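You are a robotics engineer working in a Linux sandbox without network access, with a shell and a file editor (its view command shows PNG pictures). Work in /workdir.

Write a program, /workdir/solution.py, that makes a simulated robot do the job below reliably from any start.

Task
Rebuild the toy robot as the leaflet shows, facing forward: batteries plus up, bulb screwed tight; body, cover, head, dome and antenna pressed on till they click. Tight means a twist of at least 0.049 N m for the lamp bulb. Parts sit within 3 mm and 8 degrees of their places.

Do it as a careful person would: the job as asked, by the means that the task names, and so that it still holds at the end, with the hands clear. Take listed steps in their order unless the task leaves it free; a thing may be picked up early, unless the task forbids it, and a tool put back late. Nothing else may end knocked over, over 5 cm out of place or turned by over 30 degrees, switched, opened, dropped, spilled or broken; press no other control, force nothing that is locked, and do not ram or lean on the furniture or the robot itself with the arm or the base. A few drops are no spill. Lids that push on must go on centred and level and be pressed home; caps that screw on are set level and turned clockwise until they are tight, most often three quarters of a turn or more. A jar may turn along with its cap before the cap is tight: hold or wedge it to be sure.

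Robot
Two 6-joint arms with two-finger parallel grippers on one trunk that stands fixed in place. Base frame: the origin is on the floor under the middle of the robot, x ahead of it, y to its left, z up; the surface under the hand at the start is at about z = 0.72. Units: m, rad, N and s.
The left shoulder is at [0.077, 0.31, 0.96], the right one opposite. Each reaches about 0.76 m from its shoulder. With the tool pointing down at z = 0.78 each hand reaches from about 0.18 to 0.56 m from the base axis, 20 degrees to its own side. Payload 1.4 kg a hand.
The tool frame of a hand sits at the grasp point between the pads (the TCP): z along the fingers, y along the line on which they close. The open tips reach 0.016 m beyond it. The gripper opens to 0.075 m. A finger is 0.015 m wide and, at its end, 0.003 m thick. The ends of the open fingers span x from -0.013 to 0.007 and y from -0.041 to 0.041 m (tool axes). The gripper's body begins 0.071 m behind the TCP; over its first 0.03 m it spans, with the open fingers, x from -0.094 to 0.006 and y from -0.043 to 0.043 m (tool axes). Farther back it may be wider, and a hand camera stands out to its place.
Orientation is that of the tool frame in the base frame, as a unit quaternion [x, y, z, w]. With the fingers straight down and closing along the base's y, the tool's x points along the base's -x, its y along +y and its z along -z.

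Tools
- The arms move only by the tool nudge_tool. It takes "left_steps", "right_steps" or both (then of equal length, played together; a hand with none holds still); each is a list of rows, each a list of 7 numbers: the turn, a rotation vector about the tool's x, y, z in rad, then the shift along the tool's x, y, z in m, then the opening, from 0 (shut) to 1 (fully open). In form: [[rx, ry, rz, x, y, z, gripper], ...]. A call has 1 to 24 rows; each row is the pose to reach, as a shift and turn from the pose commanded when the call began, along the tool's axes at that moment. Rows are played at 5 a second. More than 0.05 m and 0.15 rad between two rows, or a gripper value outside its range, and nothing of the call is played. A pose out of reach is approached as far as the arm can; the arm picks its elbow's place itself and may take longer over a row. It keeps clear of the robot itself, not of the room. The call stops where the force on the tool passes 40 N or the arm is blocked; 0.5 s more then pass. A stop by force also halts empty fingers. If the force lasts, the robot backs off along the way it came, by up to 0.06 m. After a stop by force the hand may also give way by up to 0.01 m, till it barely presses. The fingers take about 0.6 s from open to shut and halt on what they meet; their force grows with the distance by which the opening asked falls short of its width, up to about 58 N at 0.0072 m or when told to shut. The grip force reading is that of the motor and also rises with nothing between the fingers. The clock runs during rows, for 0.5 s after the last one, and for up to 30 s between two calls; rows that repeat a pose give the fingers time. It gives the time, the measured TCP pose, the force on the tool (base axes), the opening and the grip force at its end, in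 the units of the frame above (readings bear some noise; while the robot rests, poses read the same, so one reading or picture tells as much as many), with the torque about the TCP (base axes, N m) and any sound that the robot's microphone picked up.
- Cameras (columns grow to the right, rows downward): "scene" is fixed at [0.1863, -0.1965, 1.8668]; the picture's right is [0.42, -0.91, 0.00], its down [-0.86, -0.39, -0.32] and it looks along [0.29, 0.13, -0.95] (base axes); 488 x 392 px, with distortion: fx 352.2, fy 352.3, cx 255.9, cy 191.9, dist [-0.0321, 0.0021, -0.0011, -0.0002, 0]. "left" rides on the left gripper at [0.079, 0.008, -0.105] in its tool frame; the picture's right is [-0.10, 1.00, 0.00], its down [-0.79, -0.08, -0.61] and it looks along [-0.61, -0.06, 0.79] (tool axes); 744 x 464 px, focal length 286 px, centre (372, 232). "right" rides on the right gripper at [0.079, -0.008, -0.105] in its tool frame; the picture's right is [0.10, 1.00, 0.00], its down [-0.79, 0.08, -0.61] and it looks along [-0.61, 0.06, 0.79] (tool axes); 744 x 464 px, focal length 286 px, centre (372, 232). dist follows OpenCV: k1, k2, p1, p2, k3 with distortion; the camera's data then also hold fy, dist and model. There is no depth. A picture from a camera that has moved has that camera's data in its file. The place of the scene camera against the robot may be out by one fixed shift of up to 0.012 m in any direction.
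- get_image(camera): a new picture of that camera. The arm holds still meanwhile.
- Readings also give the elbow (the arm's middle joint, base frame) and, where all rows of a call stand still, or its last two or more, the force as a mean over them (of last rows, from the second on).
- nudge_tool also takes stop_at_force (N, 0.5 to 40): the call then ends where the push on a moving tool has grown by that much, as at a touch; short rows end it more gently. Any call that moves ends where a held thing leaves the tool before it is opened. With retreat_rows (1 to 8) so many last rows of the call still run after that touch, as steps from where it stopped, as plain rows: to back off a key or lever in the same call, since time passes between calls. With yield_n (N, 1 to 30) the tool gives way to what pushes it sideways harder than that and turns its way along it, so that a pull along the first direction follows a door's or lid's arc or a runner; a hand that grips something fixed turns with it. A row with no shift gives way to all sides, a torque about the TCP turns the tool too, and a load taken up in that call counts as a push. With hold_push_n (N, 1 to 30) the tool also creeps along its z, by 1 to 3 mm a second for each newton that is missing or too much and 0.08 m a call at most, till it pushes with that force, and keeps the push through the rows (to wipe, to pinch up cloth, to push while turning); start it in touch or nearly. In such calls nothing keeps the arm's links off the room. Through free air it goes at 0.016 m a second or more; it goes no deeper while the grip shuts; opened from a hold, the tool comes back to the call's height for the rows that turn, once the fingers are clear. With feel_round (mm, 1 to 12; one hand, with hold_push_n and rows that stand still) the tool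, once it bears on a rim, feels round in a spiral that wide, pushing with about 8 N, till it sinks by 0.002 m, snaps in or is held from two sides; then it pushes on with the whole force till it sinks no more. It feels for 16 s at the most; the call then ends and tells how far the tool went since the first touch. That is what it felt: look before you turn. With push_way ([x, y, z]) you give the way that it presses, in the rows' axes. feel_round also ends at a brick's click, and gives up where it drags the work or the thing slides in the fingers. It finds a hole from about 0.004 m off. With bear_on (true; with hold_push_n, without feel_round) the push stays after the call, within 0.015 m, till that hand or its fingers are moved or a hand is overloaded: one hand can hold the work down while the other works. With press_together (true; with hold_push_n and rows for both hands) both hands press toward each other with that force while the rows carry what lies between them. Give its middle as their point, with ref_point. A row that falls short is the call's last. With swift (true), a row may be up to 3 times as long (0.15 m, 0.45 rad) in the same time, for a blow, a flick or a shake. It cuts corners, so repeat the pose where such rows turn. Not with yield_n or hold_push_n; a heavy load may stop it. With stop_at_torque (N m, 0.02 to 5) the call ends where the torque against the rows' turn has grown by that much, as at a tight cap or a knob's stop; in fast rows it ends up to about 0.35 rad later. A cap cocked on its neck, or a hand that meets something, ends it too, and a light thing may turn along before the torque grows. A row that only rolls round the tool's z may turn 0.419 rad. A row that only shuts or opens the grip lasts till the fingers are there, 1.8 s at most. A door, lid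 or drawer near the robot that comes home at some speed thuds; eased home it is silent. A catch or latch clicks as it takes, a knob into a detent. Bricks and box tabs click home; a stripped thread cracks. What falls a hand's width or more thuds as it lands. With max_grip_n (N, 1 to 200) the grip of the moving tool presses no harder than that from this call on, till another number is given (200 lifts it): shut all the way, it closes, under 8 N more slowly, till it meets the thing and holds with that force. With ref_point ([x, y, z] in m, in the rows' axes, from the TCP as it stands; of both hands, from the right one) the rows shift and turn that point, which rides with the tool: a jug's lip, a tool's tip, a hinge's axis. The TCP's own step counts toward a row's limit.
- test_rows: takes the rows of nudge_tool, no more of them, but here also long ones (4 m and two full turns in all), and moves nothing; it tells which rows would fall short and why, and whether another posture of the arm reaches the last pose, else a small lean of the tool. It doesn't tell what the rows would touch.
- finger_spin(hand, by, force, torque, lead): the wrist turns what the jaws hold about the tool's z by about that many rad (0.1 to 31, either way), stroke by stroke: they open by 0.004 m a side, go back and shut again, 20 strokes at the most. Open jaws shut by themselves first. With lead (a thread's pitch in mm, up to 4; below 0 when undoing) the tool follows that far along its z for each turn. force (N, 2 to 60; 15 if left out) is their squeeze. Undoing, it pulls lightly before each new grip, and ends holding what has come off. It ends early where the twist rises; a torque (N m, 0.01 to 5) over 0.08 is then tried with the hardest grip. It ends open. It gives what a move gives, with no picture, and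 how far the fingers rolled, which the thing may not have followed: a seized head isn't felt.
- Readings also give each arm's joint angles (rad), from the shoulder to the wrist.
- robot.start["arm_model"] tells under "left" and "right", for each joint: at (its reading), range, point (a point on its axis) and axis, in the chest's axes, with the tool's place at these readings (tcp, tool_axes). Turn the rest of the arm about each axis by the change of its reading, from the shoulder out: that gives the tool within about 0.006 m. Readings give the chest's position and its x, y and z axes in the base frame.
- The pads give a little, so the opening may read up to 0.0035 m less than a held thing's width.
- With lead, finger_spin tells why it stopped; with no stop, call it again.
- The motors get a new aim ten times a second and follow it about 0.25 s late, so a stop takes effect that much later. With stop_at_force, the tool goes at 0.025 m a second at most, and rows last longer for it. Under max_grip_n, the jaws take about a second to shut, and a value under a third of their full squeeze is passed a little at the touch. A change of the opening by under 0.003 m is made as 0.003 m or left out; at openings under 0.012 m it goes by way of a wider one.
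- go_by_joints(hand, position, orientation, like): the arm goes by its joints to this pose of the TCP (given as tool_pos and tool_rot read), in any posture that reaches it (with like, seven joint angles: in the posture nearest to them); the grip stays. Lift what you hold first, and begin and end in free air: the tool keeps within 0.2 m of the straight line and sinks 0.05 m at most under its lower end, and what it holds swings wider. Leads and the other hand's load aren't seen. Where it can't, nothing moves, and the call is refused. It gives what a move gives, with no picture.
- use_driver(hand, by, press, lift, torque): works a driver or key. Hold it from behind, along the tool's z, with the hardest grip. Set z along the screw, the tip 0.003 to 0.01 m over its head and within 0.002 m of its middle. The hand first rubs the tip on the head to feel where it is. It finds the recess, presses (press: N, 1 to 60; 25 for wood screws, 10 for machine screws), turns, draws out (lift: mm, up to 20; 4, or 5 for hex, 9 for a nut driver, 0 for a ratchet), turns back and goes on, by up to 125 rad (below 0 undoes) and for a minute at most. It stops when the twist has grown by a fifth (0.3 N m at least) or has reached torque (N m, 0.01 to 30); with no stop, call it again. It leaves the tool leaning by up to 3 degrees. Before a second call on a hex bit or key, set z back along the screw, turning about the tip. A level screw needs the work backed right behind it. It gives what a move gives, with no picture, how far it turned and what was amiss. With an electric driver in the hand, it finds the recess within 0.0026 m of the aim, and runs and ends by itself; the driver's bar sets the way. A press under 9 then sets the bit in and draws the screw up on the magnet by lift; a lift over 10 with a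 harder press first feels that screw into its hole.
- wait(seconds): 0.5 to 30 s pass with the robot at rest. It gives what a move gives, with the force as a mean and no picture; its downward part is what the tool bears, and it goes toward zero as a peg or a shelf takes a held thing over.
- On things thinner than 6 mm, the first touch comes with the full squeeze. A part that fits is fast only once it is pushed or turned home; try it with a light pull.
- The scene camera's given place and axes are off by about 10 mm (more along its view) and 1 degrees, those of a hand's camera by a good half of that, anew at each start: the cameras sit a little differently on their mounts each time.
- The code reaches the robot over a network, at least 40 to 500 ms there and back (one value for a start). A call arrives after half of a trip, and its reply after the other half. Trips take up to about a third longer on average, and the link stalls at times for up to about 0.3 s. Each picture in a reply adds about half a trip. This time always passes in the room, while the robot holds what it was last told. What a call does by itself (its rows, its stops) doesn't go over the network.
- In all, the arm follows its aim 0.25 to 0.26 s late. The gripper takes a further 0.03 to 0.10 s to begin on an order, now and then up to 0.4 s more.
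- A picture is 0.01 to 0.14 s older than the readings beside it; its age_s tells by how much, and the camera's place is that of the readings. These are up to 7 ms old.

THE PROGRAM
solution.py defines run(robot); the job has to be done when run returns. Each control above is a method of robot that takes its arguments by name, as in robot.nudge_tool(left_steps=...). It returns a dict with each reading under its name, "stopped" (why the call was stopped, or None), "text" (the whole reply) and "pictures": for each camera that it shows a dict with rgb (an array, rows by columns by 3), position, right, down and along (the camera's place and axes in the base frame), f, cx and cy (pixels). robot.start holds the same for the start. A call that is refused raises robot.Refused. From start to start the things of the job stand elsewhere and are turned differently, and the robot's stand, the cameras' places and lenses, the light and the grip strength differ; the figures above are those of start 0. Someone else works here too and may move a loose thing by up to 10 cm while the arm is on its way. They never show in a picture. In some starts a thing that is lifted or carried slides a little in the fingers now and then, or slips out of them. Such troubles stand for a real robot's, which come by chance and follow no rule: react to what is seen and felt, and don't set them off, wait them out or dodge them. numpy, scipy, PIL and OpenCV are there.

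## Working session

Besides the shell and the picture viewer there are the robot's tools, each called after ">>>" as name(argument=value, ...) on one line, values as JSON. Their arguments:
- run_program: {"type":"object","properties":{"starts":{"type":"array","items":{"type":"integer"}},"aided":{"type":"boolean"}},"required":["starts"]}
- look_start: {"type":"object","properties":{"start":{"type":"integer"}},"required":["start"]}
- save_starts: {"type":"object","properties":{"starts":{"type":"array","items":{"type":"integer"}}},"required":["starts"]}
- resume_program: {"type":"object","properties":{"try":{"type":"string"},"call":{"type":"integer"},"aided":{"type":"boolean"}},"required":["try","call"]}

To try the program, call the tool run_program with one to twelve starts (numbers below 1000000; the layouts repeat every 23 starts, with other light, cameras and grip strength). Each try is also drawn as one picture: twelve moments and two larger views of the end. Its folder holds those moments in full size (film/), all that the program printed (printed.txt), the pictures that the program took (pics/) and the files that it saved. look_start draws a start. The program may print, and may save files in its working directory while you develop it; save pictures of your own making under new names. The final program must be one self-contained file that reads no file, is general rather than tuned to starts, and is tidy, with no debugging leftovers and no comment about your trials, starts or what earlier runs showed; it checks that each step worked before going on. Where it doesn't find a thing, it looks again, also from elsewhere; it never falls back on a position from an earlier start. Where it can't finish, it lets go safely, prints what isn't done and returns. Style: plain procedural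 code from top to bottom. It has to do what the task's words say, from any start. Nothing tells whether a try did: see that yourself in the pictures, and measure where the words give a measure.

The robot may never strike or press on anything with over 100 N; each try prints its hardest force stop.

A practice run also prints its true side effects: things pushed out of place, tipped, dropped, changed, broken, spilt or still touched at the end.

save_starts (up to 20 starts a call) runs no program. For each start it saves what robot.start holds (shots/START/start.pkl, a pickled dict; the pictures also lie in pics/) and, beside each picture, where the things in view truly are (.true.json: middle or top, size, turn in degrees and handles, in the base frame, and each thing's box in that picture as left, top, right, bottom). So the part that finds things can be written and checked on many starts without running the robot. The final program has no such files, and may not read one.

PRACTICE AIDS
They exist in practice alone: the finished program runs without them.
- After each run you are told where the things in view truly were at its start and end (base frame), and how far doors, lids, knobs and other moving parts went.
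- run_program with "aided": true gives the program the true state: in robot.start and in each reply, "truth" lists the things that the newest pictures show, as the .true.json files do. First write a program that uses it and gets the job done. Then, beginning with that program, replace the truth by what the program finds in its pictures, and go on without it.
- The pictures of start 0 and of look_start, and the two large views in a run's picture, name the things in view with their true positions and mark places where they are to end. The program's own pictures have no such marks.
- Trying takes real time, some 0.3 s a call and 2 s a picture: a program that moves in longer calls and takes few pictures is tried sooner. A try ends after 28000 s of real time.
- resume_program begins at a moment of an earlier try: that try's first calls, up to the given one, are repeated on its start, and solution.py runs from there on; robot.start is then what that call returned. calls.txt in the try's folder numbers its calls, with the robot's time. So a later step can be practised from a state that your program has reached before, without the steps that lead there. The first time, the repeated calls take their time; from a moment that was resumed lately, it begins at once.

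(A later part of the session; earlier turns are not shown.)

```bash
cd /workdir; wc -l src/*; cat src/h_plan.py
```

```text
   174 src/a_geometry.py
   188 src/b_shapes.py
   202 src/c_vision.py
   189 src/d_world.py
   149 src/e_room.py
   205 src/f_motion.py
   446 src/g_sight.py
   287 src/h_plan.py
   484 src/i_skills.py
   222 src/j_run.py
  2546 total


# ---------------------------------------------------------------- Choosing grips, and stops on the table to change them

Z = 2
WORK = shift([0.32, -0.04, TABLE]) @ turn(2, -135 * DEG)  # where both hands reach the toy
STEPS = [  # the leaflet: a kind of part, what it goes on, its place there (mm) and its turn (degrees)
    ('base', 'room', (0, 0, 0), 0), ('leg', 'base', (20, 0, 30), 0), ('leg', 'base', (-20, 0, 30), 0), ('body', 'base', (0, 0, 80), 0),
    ('battery', 'body', (18, 5.3, 32.5), 0), ('battery', 'body', (-18, 5.3, 32.5), 0), ('panel', 'body', (0, -20.6, 22.5), 0),
    ('cover', 'body', (0, 0, 70), 0), ('arm', 'cover', (51.1, 0, -44), 0), ('arm', 'cover', (-51.1, 0, -44), 180),
    ('head', 'cover', (0, 0, 20), 0), ('bulb', 'head', (0, 0, 32), 0), ('dome', 'head', (0, 0, 40), 0), ('antenna', 'dome', (0, 0, 31), 0)]
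HEADINGS = {STEPS[9]: -165 * DEG, STEPS[10]: -90 * DEG}  # the toy is turned to bring its far shoulder in reach, and then to face the robot
ENTRY = dict(base=0, leg=64, body=14, battery=37.5, panel=47.5, cover=5, arm=16, head=10, bulb=8, dome=3, antenna=8)  # mm over the seat: first touch
IN = dict(leg=61.5, body=12.3, battery=35.2, panel=45.2, cover=3.4, arm=13.9, head=8.8, bulb=5.8, dome=2.4, antenna=6.2)  # and: its foot is in
LET_GO = dict(leg=(0, 12, 24, 36), battery=(0, 8, 16), panel=(0, 8, 16))  # mm over the seat, for parts that slide home by themselves
CLICKS = ('body', 'cover', 'head', 'dome', 'antenna')
PRESSED_HELD = ('cover', 'head', 'antenna')  # the others are let go and then pressed on top
GRIPS = dict(  # the axis along which the jaws close, the width, a cost, and points for the pads' middle (mm)
    base=[(X, 48, 0, [(0, 0, 76)]), (X, 8, 0.7, [(20, 0, 76), (-20, 0, 76)]), (Y, 8, 1.5, [(20, 0, 76), (-20, 0, 76)])],
    leg=[(X, 26, 0, [(0, 0, 25), (0, 0, 37)]), (Y, 30, 0, [(0, 0, 25), (0, 0, 37)]), (Z, 50, 0.5, [(0, 0, 25)])],
    body=[(Y, 52.6, 0, [(x, 0, z) for x in (-30, 30) for z in (35, 52)]), (Z, 70, 0.5, [(0, 8, 35)]),
          (Z, 70, 0.8, [(x, 16, 35) for x in (-19, 0, 19)])],
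    battery=[(X, 14.2, 0, [(0, 0, 38)]), (X, 14.2, 0.2, [(0, 0, 26)])],
    panel=[(Y, 4, 0, [(0, 0, 52)]), (X, 49.6, 0.6, [(0, 0, 50), (0, 0, 32)]), (X, 49.6, 2, [(0, -3, 46), (0, 3, 46)])],
    cover=[(Y, 52.4, 0, [(0, 0, 12)]), (X, 12, 0.6, [(0, 0, 25)]), (Y, 12, 0.6, [(0, 0, 25)]), (Y, 24, 2, [(-51, 0, 12), (51, 0, 12)])],
    arm=[(Y, 18, 0, [(9, 0, 70), (21, 0, 70)]), (X, 40, 0.4, [(11, 0, 71)]), (Y, 15, 0.6, [(22.3, 0, 50)])],
    head=[(Y, 44, 0, [(0, 0, 22)]), (X, 56, 0.5, [(0, 0, 21.7)])],
    bulb=[(X, 14.6, 0, [(0, 0, 18)]), (Z, 29, 1, [(0, 0, 14.5)])],
    dome=[(X, 39.6, 0, [(0, 0, 14)]), (X, 13.6, 0.3, [(0, 0, 35)])],
    antenna=[(X, 11.6, 0, [(0, 0, 13.5)]), (X, 3.6, 1, [(0, 0, 28)]), (Z, 48, 2, [(0, 0, 24)])],
    rack=[(X, 22, 0, [(x, 65, z) for x in (-75, 30) for z in (60, 75)])])
PADS = [(-1, 2, 0), (-1, 9, 0.2), (-1, 11.5, 0.5), (3, 12, 0.8), (-4.5, 12, 0.8)]  # where that point lies on the pads (x, z), and a cost
SLIM = ('leg', 'battery', 'panel', 'cover', 'arm', 'bulb', 'antenna')  # kinds that may be held at the very tips
RESTS = dict(  # the ways in which a kind may be put down
    base=[UP], leg=[UP, (X, 90), (Y, 90)], body=WAYS['body'], battery=WAYS['battery'], panel=[(X, 90), (X, -90)], cover=WAYS['cover'],
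    arm=[(X, 90), (X, -90)], head=WAYS['head'], bulb=[(X, 90)], dome=[UP, (X, 90)], antenna=[(X, 90)])
SPOTS = [(0.33, 0.13), (0.33, -0.21), (0.33, 0.21), (0.32, -0.33), (0.41, 0.2), (0.40, -0.27), (0.33, -0.44), (0.41, 0.08), (0.48, -0.07),
         (0.3, 0.17), (0.3, -0.26), (0.3, 0.24), (0.3, -0.39), (0.48, -0.02), (0.3, -0.5)]
LIFT, PICK = 0.03, 2.5


def seat_of(step):
    """A step's place in the frame of what it goes on."""
    kind, _, place, angle = step
    return WORK if kind == 'base' else shift(np.multiply(place, MM)) @ turn(2, angle * DEG)


def hover_of(kind, share=1.0):
    """Where a part waits, in the frame of its seat, with this share of the usual room."""
    return shift([0.008 * share * (kind == 'arm'), 0, ENTRY[kind] * MM + share * dict(dome=0.03, base=0.02, cover=0.02).get(kind, 0.012)])


def symmetries(kind):
    """The turns that leave a thing the same."""
    if kind == 'leg':
        return np.array([rise(0.025) @ turn(0, a) @ turn(2, b) @ rise(-0.025) for a in (0, np.pi) for b in (0, np.pi)])
    return turn(2, np.arange(0, 360, 15 if kind in ROUND else 360) * DEG)


def opening_for(width):
    return min(width + 7 * MM, 75 * MM)


@functools.cache
def grips_of(kind):
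    """The poses of the tool on a thing, in its frame, and their widths and costs."""
    grips = []
    for axis, width, cost, points in GRIPS[kind]:
        closing = [turn(2, -np.pi / 2), np.eye(4), turn(0, np.pi / 2)][axis]
        for point, flip, (x, z, more) in itertools.product(points, (0, np.pi), PADS[:5 if kind in SLIM else 2]):
            tools = shift(np.multiply(point, MM)) @ closing @ turn(1, np.arange(48) * 7.5 * DEG) @ turn(2, flip) @ shift([-x * MM, 0, -z * MM])
            gaps = [gap_to(model_of(kind), np.eye(4), placed(tools @ rise(-back), gripper_balls(round(opening))))
                    for back, opening in zip((0, 0.012, 0.025, 0.04), [width + 3] + [opening_for(width * MM) / MM] * 3)]
            grips += [(T, width * MM, cost + more) for T in tools[np.min(gaps, 0) > 0.3 * MM]]
    return [np.array(column) for column in zip(*grips)]


def from_above(tools):
    """Which poses of the tool keep its body and camera over the table, and do not point up."""
    heights = tools[..., 2, :] @ np.array([[0.088, 0, -0.116, 1], [-0.084, 0, -0.06, 1]]).T - [0.025, 0.009]
    return (heights.min(-1) > TABLE) & (tools[..., 2, 2] < np.sin(6 * DEG))


def costs_at(name, places, grips, widths, moves):
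    """For each place (a set of equal poses of the thing), hand and grip: the cost of holding it there, and the best of the poses.

    The hand must be free to draw back, and to make the given moves in the room's frame.
    """
    cost = np.full(places.shape[:2] + (2, len(grips)), np.inf, np.float32)
    backs, held = back_of(kind_of(name), grips), frames[name]['on'] in SIDE
    least_room, least_gap = (0.02, -1.5 * MM) if held or frames[name].get('awkward') else (0.05, 1 * MM)
    for k, poses in enumerate(places):
        tools = poses[:, None] @ grips
        index, tools = np.argwhere(from_above(tools)), tools[from_above(tools)]
        lean = np.arccos(np.clip(-tools[:, 2, 2], -1, 1))
        for h, hand in enumerate(SIDE):
            some = np.flatnonzero(leeway(backward(hand, tools)) > -0.02)
            stages = np.stack([tools[some], tools[some] @ rise(-backs[index[some, 1]])] + [move @ tools[some] for move in moves], 1)
            q = joints_for(hand, stages)
            room = (leeway(q) + [0, 0.1 if held else 0.035, *[0.035] * len(moves)]).min(1)
            shunned = sum((travel_of(q[:, 0], failed) < 0.07 for other, failed in now['failed'] if other == hand), np.zeros(len(q)))
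            for width in np.unique(widths[index[some[room > least_room], 1]]):
                few = np.flatnonzero((room > least_room) & (widths[index[some, 1]] == width))
                balls = gripper_balls(round(opening_for(width) / MM))
                gap = gap_to_room(np.concatenate([placed(stages[few, 0], balls), arm_balls(hand, q[few, 0])], 1), [name])
                few, gap = few[gap > least_gap], gap[gap > least_gap]
                if len(few):
                    later = np.concatenate([placed(stages[few, 1:], balls[::2]), arm_balls(hand, q[few, 1:])], 2)
                    gap = np.minimum(gap, gap_to_room(later, [name]).min(1) - 1 * MM)
                    pose_index, grip_index = index[some[few]].T
                    cost[k, pose_index, h, grip_index] = np.where(gap > least_gap, 2 * (gap < 1 * MM), np.inf) + 0.6 * (lean[some[few]] / (45 * DEG)) ** 2 \
                        + 1.5 * ramp(gap, 7 * MM, 1 * MM) ** 2 + ramp(room[few], 0.25, 0.05) ** 2 + shunned[few] ** 2
    return cost.min(1), cost.argmin(1)


def rests_for(name, most):
    """Sets of equal poses in which a thing could be put down on the free part of the table. A panel on its face is tipped over backward."""
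    kind, places, reach = kind_of(name), [], np.hypot(*np.ptp(shape(name)['corners'], axis=0)[[0, 2]]) / 2
    balls = np.array([[(x, y, TABLE + 0.008, reach)] for x, y in SPOTS])
    about = [(other, where(other)) for other in known() if other != name] + [('base', WORK), ('shop', now.get('shop', rise(2.0)))]
    gaps = np.min([gap_to(shape(other), T, balls) for other, T in about], 0)
    ways = [(X, 90), (X, -12)] if kind == 'panel' and where(name)[2, 1] > 0.7 else RESTS[kind]
    for k, way in itertools.product(np.argsort(-gaps, kind='stable')[:min(most, np.sum(gaps > 0.01))], ways):
        equal = symmetries(kind) if way == UP or kind not in ROUND else np.array([np.eye(4)] * 23 + [turn(2, np.pi)])
        places += [shift([*SPOTS[k], TABLE]) @ heading @ lying(kind, way) @ equal for heading in headings(kind, way, 22.5)]
    return np.array(places)


def carried(name):
    """A thing and, if it is a foam, all that lies or leans on it."""
    return [other for other in riding('room') if other == name or (name in FOAMS and np.any(
        np.all(np.abs(placed(inv(where(name)) @ where(other), thing_balls(other))[:, :2]) < [0.094, 0.089], 1)))]


def shortfall(name, useful):
    """About how far (m) a thing is from having one of the useful grips, given for each hand, in reach and clear of everything."""
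    (grips, widths, _), equal, least = grips_of(kind_of(name)), symmetries(kind_of(name))[::3], 1.0
    for (h, hand), width in itertools.product(enumerate(SIDE), np.unique(widths)):
        tools = ((where(name) @ equal)[:, None] @ grips[useful[h] & (widths == width)]).reshape(-1, 4, 4)
        tools = tools[from_above(tools)]
        lacks = 0.1 * np.maximum(0.1 - leeway(joints_for(hand, tools)), 0)
        best = np.argsort(lacks)[:400:2]
        if len(best) and lacks[best[0]] < least:
            balls = placed(tools[best], gripper_balls(round(opening_for(width) / MM)))
            grounded = np.min(balls[..., 2] - balls[..., 3], -1) < TABLE + 2 * MM
            least = min(least, np.min(lacks[best] + grounded + 6 * np.maximum(2 * MM - gap_to_room(balls, [name]), 0)))
    return least


def grip_cost(name, onward=0, others=(), move=np.eye(4)):
    """How hard a thing is to take and bring on as it lies, or would be if it or others were moved so. Over 20, it cannot be taken."""
    (grips, widths, extra), before = grips_of(kind_of(name)), beliefs()
    for other in others:
        frames[other]['pose'] = move @ frames[other]['pose']
    cost = costs_at(name, (where(name) @ symmetries(kind_of(name)))[None], grips, widths, [rise(LIFT)])[0][0]
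    cost = np.min(cost + extra + onward)
    cost = cost if cost < np.inf else 25 + 400 * shortfall(name, np.zeros((2, len(grips))) + onward < np.inf)
    go_back_to(*before)
    return cost


def easiest(name, grips, width, moves, extra=0):
    """The cost, the hand and the grip, of those given, that suit a thing best where it stands."""
    cost = costs_at(name, where(name)[None, None], grips, np.full(len(grips), width), moves)[0][0] + extra
    h, g = np.unravel_index(cost.argmin(), cost.shape)
    return cost[h, g], list(SIDE)[h], grips[g]


def slide_of(name, point, way, length):
    """The move that a thing on the table makes when it is pushed at a point. It turns only till the fingers slide along it."""
    middle = middle_of(name)
    lever = np.cross(point - middle, way)[2]
    angle = np.clip(length * lever / ((0.68 * shape(name)['radius']) ** 2 + lever ** 2), -15 * DEG, 15 * DEG)
    return shift(middle + (length - angle * lever) * way) @ turn(2, angle) @ shift(-middle)


def handles_of(name):
    """Where a thing can be pushed low down or hooked over an edge with shut fingers, or pulled by a post.

    Each comes with the point, the way, how far, poses for the tool, and the grip's width.
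    """
    corners, fingers = apply(where(name), shape(name)['corners']), gripper_balls(0)
    low = TABLE + 0.007 if name in FOAMS else max(TABLE + 0.007, 0.6 * corners[:, 2].min() + 0.4 * corners[:, 2].max())
    ring = np.c_[cv2.boxPoints(cv2.minAreaRect(np.float32(corners[:, :2] / MM))) * MM, np.zeros(4)]
    tools = (turn(2, np.arange(12) * 30 * DEG)[:, None, None] @ turn(1, np.pi - np.array([0, 20, 35, 48, 60]) * DEG)[:, None]
             @ turn(2, np.arange(4) * 90 * DEG) @ shift(-TIPS_END)).reshape(-1, 4, 4)
    shares, lengths = ([0.35, 0.5, 0.65], [0.022]) if name in FOAMS else ([0.14, 0.5, 0.86], [0.02, 0.04])
    for a, b in zip(ring, np.roll(ring, 1, 0)):
        way = unit(ring.mean(0) - (a + b) / 2)
        edge = corners[(corners - a) @ way < 0.02, 2].max()
        handles = [(share, low, 0.012, length) for share in shares for length in lengths]
        handles += [(share, edge - 0.011, 0.028, 0.045) for share in (0.3, 0.5, 0.7) if name in ('body', 'head') and way[0] < -0.65]
        for share, height, off, length in handles:
            point = a + share * (b - a) + [0, 0, height]
            starts = shift(point - off * way) @ tools
            before, after = (gap_to(shape(name), where(name), placed(shift(ahead * way) @ starts, fingers)) for ahead in (0, 0.02))
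            yield point, way, length, inv(where(name)) @ starts[(before > 4 * MM) & ((after < 0) | (height == low))], -7 * MM
    for x, angle in itertools.product((-0.075, 0.03), (-50, 0, 50)) if name == 'rack' else []:
        grips, widths, _ = grips_of(name)
        yield apply(where(name), np.array([x, 0.065, 0.07])), -turn(2, angle * DEG)[:3, 0], 0.035, grips[grips[:, 0, 3] * x > 0], widths[0]


def shoves_of(name):
    """The shoves that a thing on the table allows. Other loose parts may be pushed along, at a cost."""
    balls = placed(where(name), thing_balls(name))
    neighbours = [other for other in known() if other not in carried(name) and name not in carried(other)]
    for point, way, length, grips, width in [] if is_sunk(name) else handles_of(name):
        move = slide_of(name, point, way, length)
        met = [other for other in neighbours
               if gap_to(shape(other), where(other), placed(move, balls)) < min(gap_to(shape(other), where(other), balls), 0.004) - 0.003]
        strays = np.linalg.norm(apply(move, middle_of(name)) - frames[name].get('origin', middle_of(name))) > 0.037
        if len(grips) and not any(other in FOAMS or 'step' in frames[other] for other in met) and not (name in FOAMS and strays):
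            cost, hand, grip = easiest(name, grips, width, [shift(way * (length + 0.008))])
            travel = length + max(gap_to(shape(name), np.eye(4), placed(grip, gripper_balls(0))), 0)
            if cost < np.inf:
                yield dict(cost=0.4 * cost + 4 * len(met), hand=hand, grip=grip, width=width, way=way, travel=travel, move=move, met=met)


def shove_cost(cost_if, name, shove):
    """What a shove costs and leaves to do. It may well fall short and not turn the thing as it should, so it had better lead toward the robot."""
    travel = apply(shove['move'], middle_of(name)) - middle_of(name)
    return shove['cost'] + 40 * travel[0] + 0.7 * cost_if(carried(name), shove['move']) + 0.3 * cost_if(carried(name), shift(0.65 * travel))


def way_out(name, step):
    """The best way to a thing that is hard to grip: another part to set aside, or a thing and a shove for it. None if nothing helps."""
    near = [other for other in riding('room') if other != name and 'step' not in frames[other]
            and np.linalg.norm(middle_of(other) - middle_of(name)) < 0.13 + shape(other)['radius']]
    kind, (grips, widths, extra) = kind_of(name), grips_of(kind_of(name))
    from_under = (np.abs((where(name) @ grips)[:, 2, 1]) > 0.7) & (kind not in ROUND)
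    cost_if = functools.partial(grip_cost, name, onward_costs(name, step, grips, widths, extra, np.inf)[0] + np.where(from_under, np.inf, 0))
    better, ways = cost_if() - 0.5, []
    for other in near:
        gone = cost_if([other], rise(1.0))
        if other in FOAMS and (gone < better or name in carried(other)):
            ways += [(shove_cost(cost_if, other, shove), (other, shove)) for shove in shoves_of(other)]
        elif gone < better and RESTS[kind_of(other)]:
            ways += [(gone + 0.4 * grip_cost(other), (other, None))]
    ways = [way for way in ways if way[0] < better] + [(better + 12 * (better > 20), None)]
    ways += [(shove_cost(cost_if, name, shove) + 1, (name, shove)) for shove in shoves_of(name)]
    return min(ways, key=lambda way: way[0])[1]


def onward_costs(name, step, grips, widths, extra, start):
    """For each hand and grip: the cost of the rest of the way, the pose in which to leave the thing next, and whether that is over its seat."""
    kind, direct, targets = kind_of(name), np.full((2, len(grips)), np.inf), np.zeros((2, len(grips), 4, 4))
    for height in np.multiply(LET_GO.get(kind, [0]), MM) if step else []:
        seat = where(step[1]) @ seat_of(step)
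        places = seat @ rise(height) @ symmetries(kind)
        hover = seat @ hover_of(kind, 0.45 if frames[name]['on'] in SIDE else 1) @ rise(-height) @ inv(seat)
        cost, best = (a[0] for a in costs_at(name, places[None], grips, widths, [hover]))
        cost = cost + 20 * height + 1.2 * (kind in PRESSED_HELD) * ((places[best] @ grips)[..., 2, 2] > -np.cos(32 * DEG))
        targets[cost < direct], direct = places[best][cost < direct], np.minimum(cost, direct)
    value, places = direct, rests_for(name, 5) if (start + direct).min() > PICK + 2 else []
    if len(places):
        cost, best = costs_at(name, places, grips, widths, [rise(LIFT)])
        onward = np.zeros(len(places))
        for _ in range(4 if step else 0):
            onward = PICK + (cost + extra + value).min((1, 2))
            value = np.minimum(value, (cost + onward[:, None, None]).min(0))
        via = cost + onward[:, None, None]
        value, stop = np.minimum(direct, via.min(0)), via.argmin(0)
        targets[value < direct] = places[stop, np.take_along_axis(best, stop[None], 0)[0]][value < direct]
    return value, targets, value == direct


def plan(name, step):
    """The next move toward a step's seat (with no step: out of the way), or None if there is none.

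    It gives the cost, the hand, the grip and its width, and the pose in which to leave the thing: either on the table or over its seat.
    """
    kind, holder = kind_of(name), frames[name]['on']
    grips, widths, extra = grips_of(kind)
    if holder in SIDE:
        grips, widths, extra = np.r_[grips, [inv(frames[name]['pose'])]], np.r_[widths, frames[name]['width']], np.r_[extra, np.inf]
        start, turned = np.full((2, len(grips)), np.inf), np.zeros((2, len(grips)), int)
        start[list(SIDE).index(holder), -1] = 0
    else:
        start, turned = (a[0] for a in costs_at(name, (where(name) @ symmetries(kind))[None], grips, widths, [rise(LIFT)]))
        start = start + extra
    if start.min() == np.inf:
        return None
    value, targets, last = onward_costs(name, step, grips, widths, extra, start)
    h, g = np.unravel_index(np.argmin(start + value), start.shape)
    if start[h, g] + value[h, g] < np.inf:
        return dict(cost=start[h, g] + value[h, g], hand=list(SIDE)[h], grip=grips[g], width=widths[g], turn=symmetries(kind)[turned[h, g]],
                    target=targets[h, g], last=last[h, g])
```

```bash
cd /workdir; cat dev/t_plan.py; cat src/j_run.py
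```

```text
"""[ONLY=kinds DX= DROP=n SEED=] t_plan.py layouts...  offline planner; DROP puts the part at random"""
exec(compile(open('/workdir/dev/full.py').read(),'/workdir/dev/full.py','exec'));exec(open('/workdir/dev/tools.py').read());exec(open('/workdir/dev/layout.py').read())
def lean(T): return np.degrees(np.arccos(-T[2,2]))
ERR=int(os.environ.get('ERR',0));only=os.environ.get('ONLY');DROP=int(os.environ.get('DROP',0));ch=np.random.default_rng(int(os.environ.get('SEED',0)))
def solve(n,step):
    o='';p=plan(n,step)
    for k in range(9):
        if p: break
        w=way_out(n,step)
        if not w:
            if frames[n].get('awkward'): break
            frames[n]['awkward']=True;o+='AWK ';p=plan(n,step);continue
        if w[1]:
            s=w[1];m=middle_of(w[0]);frames[w[0]].setdefault('origin',m)
            d=untwist(shift(-m)@s['move']@shift(m))
            if ERR: d=d*np.r_[[ch.uniform(.6,1.2)]*3,[ch.uniform(.75,1.1)]*3]+[0,0,ch.normal(0,3)*DEG,*ch.normal(0,.002,2),0]
            for x in carried(w[0])+s['met']: frames[x]['pose']=shift(m)@twist(d)@shift(-m)@where(x)
            if w[0]==n and not is_sunk(n):
                c=apply(where(n),shape(n)['corners']);g=ground_under(placed(where(n),thing_balls(n))[:,:3])
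                if g.max()<TABLE+.001 and n=='body': frames[n]['pose']=shift([*middle_of(n)[:2],TABLE])@turn(2,np.arctan2(where(n)[1,0],where(n)[0,0]))@lying('body',(X,90))
            o+=f"{'PULL' if s['width']>0 else 'PUSH'} {w[0]} {np.round(s['way'][:2],1)} c{s['cost']:.1f} "
        else:
            p=plan(w[0],None);o+=f"PARK {w[0]} "
            if p: frames[w[0]]['pose']=p['target']
        p=plan(n,step)
    if not p: return o+'NONE'
    o+=f"{p['cost']:.1f}";frames[n]['awkward']=False
    for k in range(6):
        o+=f" {p['hand'][0]}{p['width']*1e3:.0f}:{lean(where(n)@p['turn']@p['grip']):.0f}>{lean(p['target']@p['grip']):.0f}"
        if p['last']: break
        frames[n]['pose']=p['target'];p=plan(n,step)
        if not p: return o+' LOST'
    return o
def drop(n):
    kind=kind_of(n)
    while True:
        way=WAYS[kind][ch.integers(len(WAYS[kind]))]
        if (way==UP and kind in('panel','arm','bulb')) or (kind=='arm' and way==(Y,90)): continue
        x,y=ch.uniform(.27,.6),ch.uniform(-.42,.26);yaw=ch.uniform(0,360)
        T=shift([x,y,0])@turn(2,yaw*DEG)@lying(kind,way);g=ground_under(apply(T,shape(n)['corners']))
        if np.ptp(g): continue
        T=rise(g[0])@T
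        if min(gap_to(shape(o),where(o),placed(rise(.002)@T,thing_balls(n))) for o in known() if o!=n)>0.001: frames[n]['pose']=T;return f'{way} {x:.3f} {y:.3f} {yaw:.0f} z{g[0]:.3f}'
if __name__=='__main__':
  for s in map(int,sys.argv[1:]):
    load(s);D=shift([float(os.environ.get('DX',0)),0,0]) if not ERR else shift([ch.uniform(-.022,.022),ch.uniform(-.012,.012),0]);[frames[n].update(pose=D@where(n)) for n in known()];now['shop']=D@now['shop'];[errors.update({h+' offset':ERR*ch.normal(0,[.7,.7,.7,2.5,2.5,2.5])*DEG}) for h in SIDE];t0=time.process_time();out=[];done=set()
    for step in STEPS:
        if step in HEADINGS:
            m=shift(middle_of('base'));M=m@turn(2,askew(HEADINGS[step]))@inv(m)
            for x in done: frames[x]['pose']=M@where(x)
        names=sorted([n for n in known() if kind_of(n)==step[0] and n not in done],key=lambda n:middle_of(n)[0])
        if not names: n=[p for p in PARTS if kind_of(p)==step[0] and p not in frames][0];enter(n,'room',np.eye(4),spread(1,1));out.append('-')
        else:
            n=names[0]
            if not only or step[0] in only:
                for k in range(DROP):
                    b=beliefs();d=drop(n);print(s,n,d,'|',solve(n,step),flush=True);go_back_to(*b);[frames[x].pop('origin',0) for x in known()]
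                if not DROP: out.append(f'{step[0][:4]} {solve(n,step)}')
        done.add(n);frames[n]['step']=step;frames[n]['pose']=where(step[1])@seat_of(step)
    print(s,np.round(D[:2,3]*1e3),np.round(np.degrees([errors[h+' offset'][3] for h in SIDE])),'cpu%.0f'%(time.process_time()-t0),' | '.join(out),{f:round(np.linalg.norm(middle_of(f)-frames[f]['origin'])*1e3) for f in FOAMS if 'origin' in frames[f]},flush=True)


# ---------------------------------------------------------------- The job

def troubles():
    return RuntimeError, LookupError, np.linalg.LinAlgError, now['robot'].Refused


def survey():
    for hand, swings in (('left', [0, -24]), ('right', [-15, 12])):
        for q in lookouts(hand, swings):
            with contextlib.suppress(RuntimeError):
                go(hand, q, 75 * MM)
                look(hand)
        with contextlib.suppress(RuntimeError):
            go(hand, home(hand))


def sighted(kind):
    """A loose part of a kind that is known and proves to be there, or None. One that has been moved already comes first, then the nearest."""
    for name in sorted(loose(kind), key=lambda name: (-frames[name].get('handled', 0), middle_of(name)[0])):
        if trust_in(name) and inspect(name):
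            return name
    return None


def locate(kind):
    """Finds a loose part: where it was, else round about there, else anywhere on the table."""
    name = sighted(kind)
    places = [middle_of(other) * [1, 1, 0] for other in loose(kind)]
    grid = [np.array([x, y, 0]) for x in (0.28, 0.42, 0.56, 0.69) for y in np.arange(-0.5, 0.4, 0.14)]
    start = places[0] if places else np.array([0.55, 0.2 if kind in ('leg', 'battery', 'panel', 'body') else -0.3, 0])
    for k, place in enumerate(places + sorted(grid, key=lambda place: np.linalg.norm(place - start))):
        if name:
            break
        with contextlib.suppress(RuntimeError):
            look_at(place + [(x, y, TABLE + 0.02) for x in (-0.04, 0.04) for y in (-0.04, 0.04)], 0.25 if k < len(places) else 0.19, 20)
            name = sighted(kind)
    if not name:
        raise LookupError(f'no {kind} is to be seen')
    return name


def make_way(name, step):
    """Sets a neighbour aside, or gives the thing or a foam a shove. Tells whether there was such a thing to do."""
    other, push = way_out(name, step) or (None, None)
    if push:
        shove(other, **push)
    elif other and inspect(other):
        move = plan(other, None)
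        if move:
            pick(other, move)
            set_aside(other)
    frames[name].update(fumbles=0, handled=1)
    return other is not None


def set_aside(name):
    move = not frames[name]['misses'] and plan(name, None)
    if move:
        put_down(name, move['target'])
    else:
        put_back(name)


def advance(step):
    """Takes a part one move nearer to its seat."""
    kind, held = step[0], riding('left') + riding('right')
    if frames.get('base', {}).get('lost'):
        frames['base'].pop('step', None)
        frames['base']['trust'] = 0
        frames[locate('base')].update(step=STEPS[0], lost=False)
    if held and (kind_of(held[0]) != kind or frames[held[0]]['misses']):
        return set_aside(held[0])
    if step in HEADINGS and not held and abs(askew(HEADINGS[step])) > 5 * DEG and now['turns'] < 3:
        now['turns'] += 1
        return turn_toy(askew(HEADINGS[step]))
    name = held[0] if held else locate(kind)
    if not held:
        move = plan(name, step)
        if (move is None or frames[name]['fumbles'] > 1) and make_way(name, step):
            return
        if move is None:
            frames[name]['awkward'] = True
            raise RuntimeError(f'the {kind} cannot be gripped as it lies')
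        pick(name, move)
    frames[name]['handled'] = 1
    move = plan(name, step)
    if move is None:
        set_aside(name)
    elif move['last'] and kind != 'base':
        put_in(name, step, move['target'])
    else:
        put_down(name, move['target'])
        if move['last']:
            frames[name]['step'] = step


def finish(name, step):
    """Checks a part that has been put in, and presses or screws it if it needs that. Tells whether it is home."""
    kind, frame = step[0], frames[name]
    if kind == 'base':
        off = off_seat(name, step) if inspect(name) else np.ones(6)
        if np.abs(off[:3]).max() > 8 * DEG or np.abs(off[3:]).max() > 0.015:
            del frame['step']
        return 'step' in frame
    look_at_toy(name, kind in LET_GO or frame['reviews'] > 0)
    off = off_seat(name, step)
    if (kind in CLICKS and now['clicked']) or (frame.get('tight') and off[5] < 2 * MM):
        return True
    astray = frame['misses'] or np.abs(off[:3]).max() > 12 * DEG or np.abs(off[3:5]).max() > 4 * MM or off[5] > (ENTRY[kind] + 2) * MM
    if kind not in CLICKS + ('bulb',) and off[5] < 2.2 * MM and not astray:
        return True
    if frame['reviews'] < (2 if astray else kind in LET_GO):
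        return review(name, step)
    if astray or frame['presses'] > 3:
        return unseat(name, step)
    frame.update(presses=frame['presses'] + 1, reviews=0)
    if kind == 'bulb':
        frame['tight'] = screw_tight(name)
    else:
        (press_on_top if kind in CLICKS and kind != 'antenna' else press_by_grip)(name, step)
        disturb(name, 1, [0.5, 0.5, 2 if kind in CLICKS else 5])
    return False


def review(name, step):
    """Takes both cameras to new views of a part that does not seem to be in its seat."""
    frames[name]['reviews'] += 1
    for hand in (now['worker'], OTHER[now['worker']]):
        with contextlib.suppress(RuntimeError):
            watch_from_aside(hand, step, hand, [arms[OTHER[hand]]['q']])
    return False


def unseat(name, step):
    """Counts a part as loose again, unless a thread holds it."""
    if 'tight' in frames[name] and off_seat(name, step)[5] < 3 * MM:
        raise RuntimeError('the bulb does not get tight')
    frames[name]['lift'] = hover_of(step[0])[2, 3] - off_seat(name, step)[5]
    del frames[name]['step']
    move_onto('room', name)
    raise RuntimeError(f'the {step[0]} is not in its seat')


def make_fast(name, step):
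    """From now on the part counts as a piece of the toy."""
    if step[0] != 'base':
        enter(name, step[1], seat_of(step), spread_about(np.eye(4), foot_of(step[0]), [0.4, 0.4, 1.2], [0.35, 0.35, 0.25]))
    frames[name].update(home=True, rivals=[])
    now['clicked'] = False


def recover():
    """After a mishap: forgets what has left the jaws, and backs the hands off."""
    for hand, arm in arms.items():
        for name in riding(hand):
            if has_slipped(name):
                move_onto('room', name)
                frames[name].update(pose=rise(TABLE + 0.02 - middle_of(name)[2]) @ where(name), trust=0, best=0, misses=1)
        with contextlib.suppress(*troubles()):
            if not riding(hand) and arm['opening'] < arm['width'] - 1.5 * MM:
                set_jaws(hand, arm['width'] + 7 * MM)
            for k in range(3 if riding(hand) else 1):
                if gap_at(hand, arm['q'], False) < (0.02 if riding(hand) and not k else 0.008):
                    glide(hand, rise(LIFT) @ where(hand), 0.005) if riding(hand) else draw_back(hand)
    helper = OTHER[now['worker']]
    for hand in (helper, now['worker'], helper):
        with contextlib.suppress(*troubles()):
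            if travel_of(arms[helper]['q'], home(helper)) > 0.03:
                go(hand, home(hand), beside=[])


def do_step(step):
    """Works at one step of the leaflet till it is done, or has failed too often."""
    now['failed'], now['turns'], mishaps = [], 0, 0
    for _ in range(30):
        now['trying'] = []
        try:
            name = next((name for name in known() if frames[name].get('step') == step), None)
            if name is None:
                advance(step)
            elif finish(name, step):
                make_fast(name, step)
                return True
        except troubles() as trouble:
            print(f'Trouble: {trouble}.')
            now['failed'] += now['trying']
            mishaps += 6 if isinstance(trouble, LookupError) else 1
            recover()
            if mishaps > 11:
                break
    return False


def stand_clear():
    """Puts down whatever is held, or else lets it go just over the table, and takes both hands away."""
    for hand in SIDE:
        with contextlib.suppress(*troubles()):
            for name in riding(hand):
                set_aside(name)
        with contextlib.suppress(*troubles()):
            go(hand, home(hand))
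            for name in riding(hand):
                with contextlib.suppress(RuntimeError):
                    glide(hand, rise(TABLE + 0.002 - placed(where(hand), hand_balls(hand))[:, 2].min()) @ where(hand), stop_at_force=12)
                let_go(name)
                go(hand, home(hand))


def run(robot):
    begin(robot)
    undone = STEPS
    try:
        for hand in SIDE:
            calibrate_camera(hand)
        survey()
        undone = list(itertools.dropwhile(do_step, STEPS))
    except troubles() as trouble:
        print(f'Trouble: {trouble}.')
    stand_clear()
    print('Not done: ' + ', '.join(step[0] for step in undone) + '.' if undone else 'The toy robot is built.')
```

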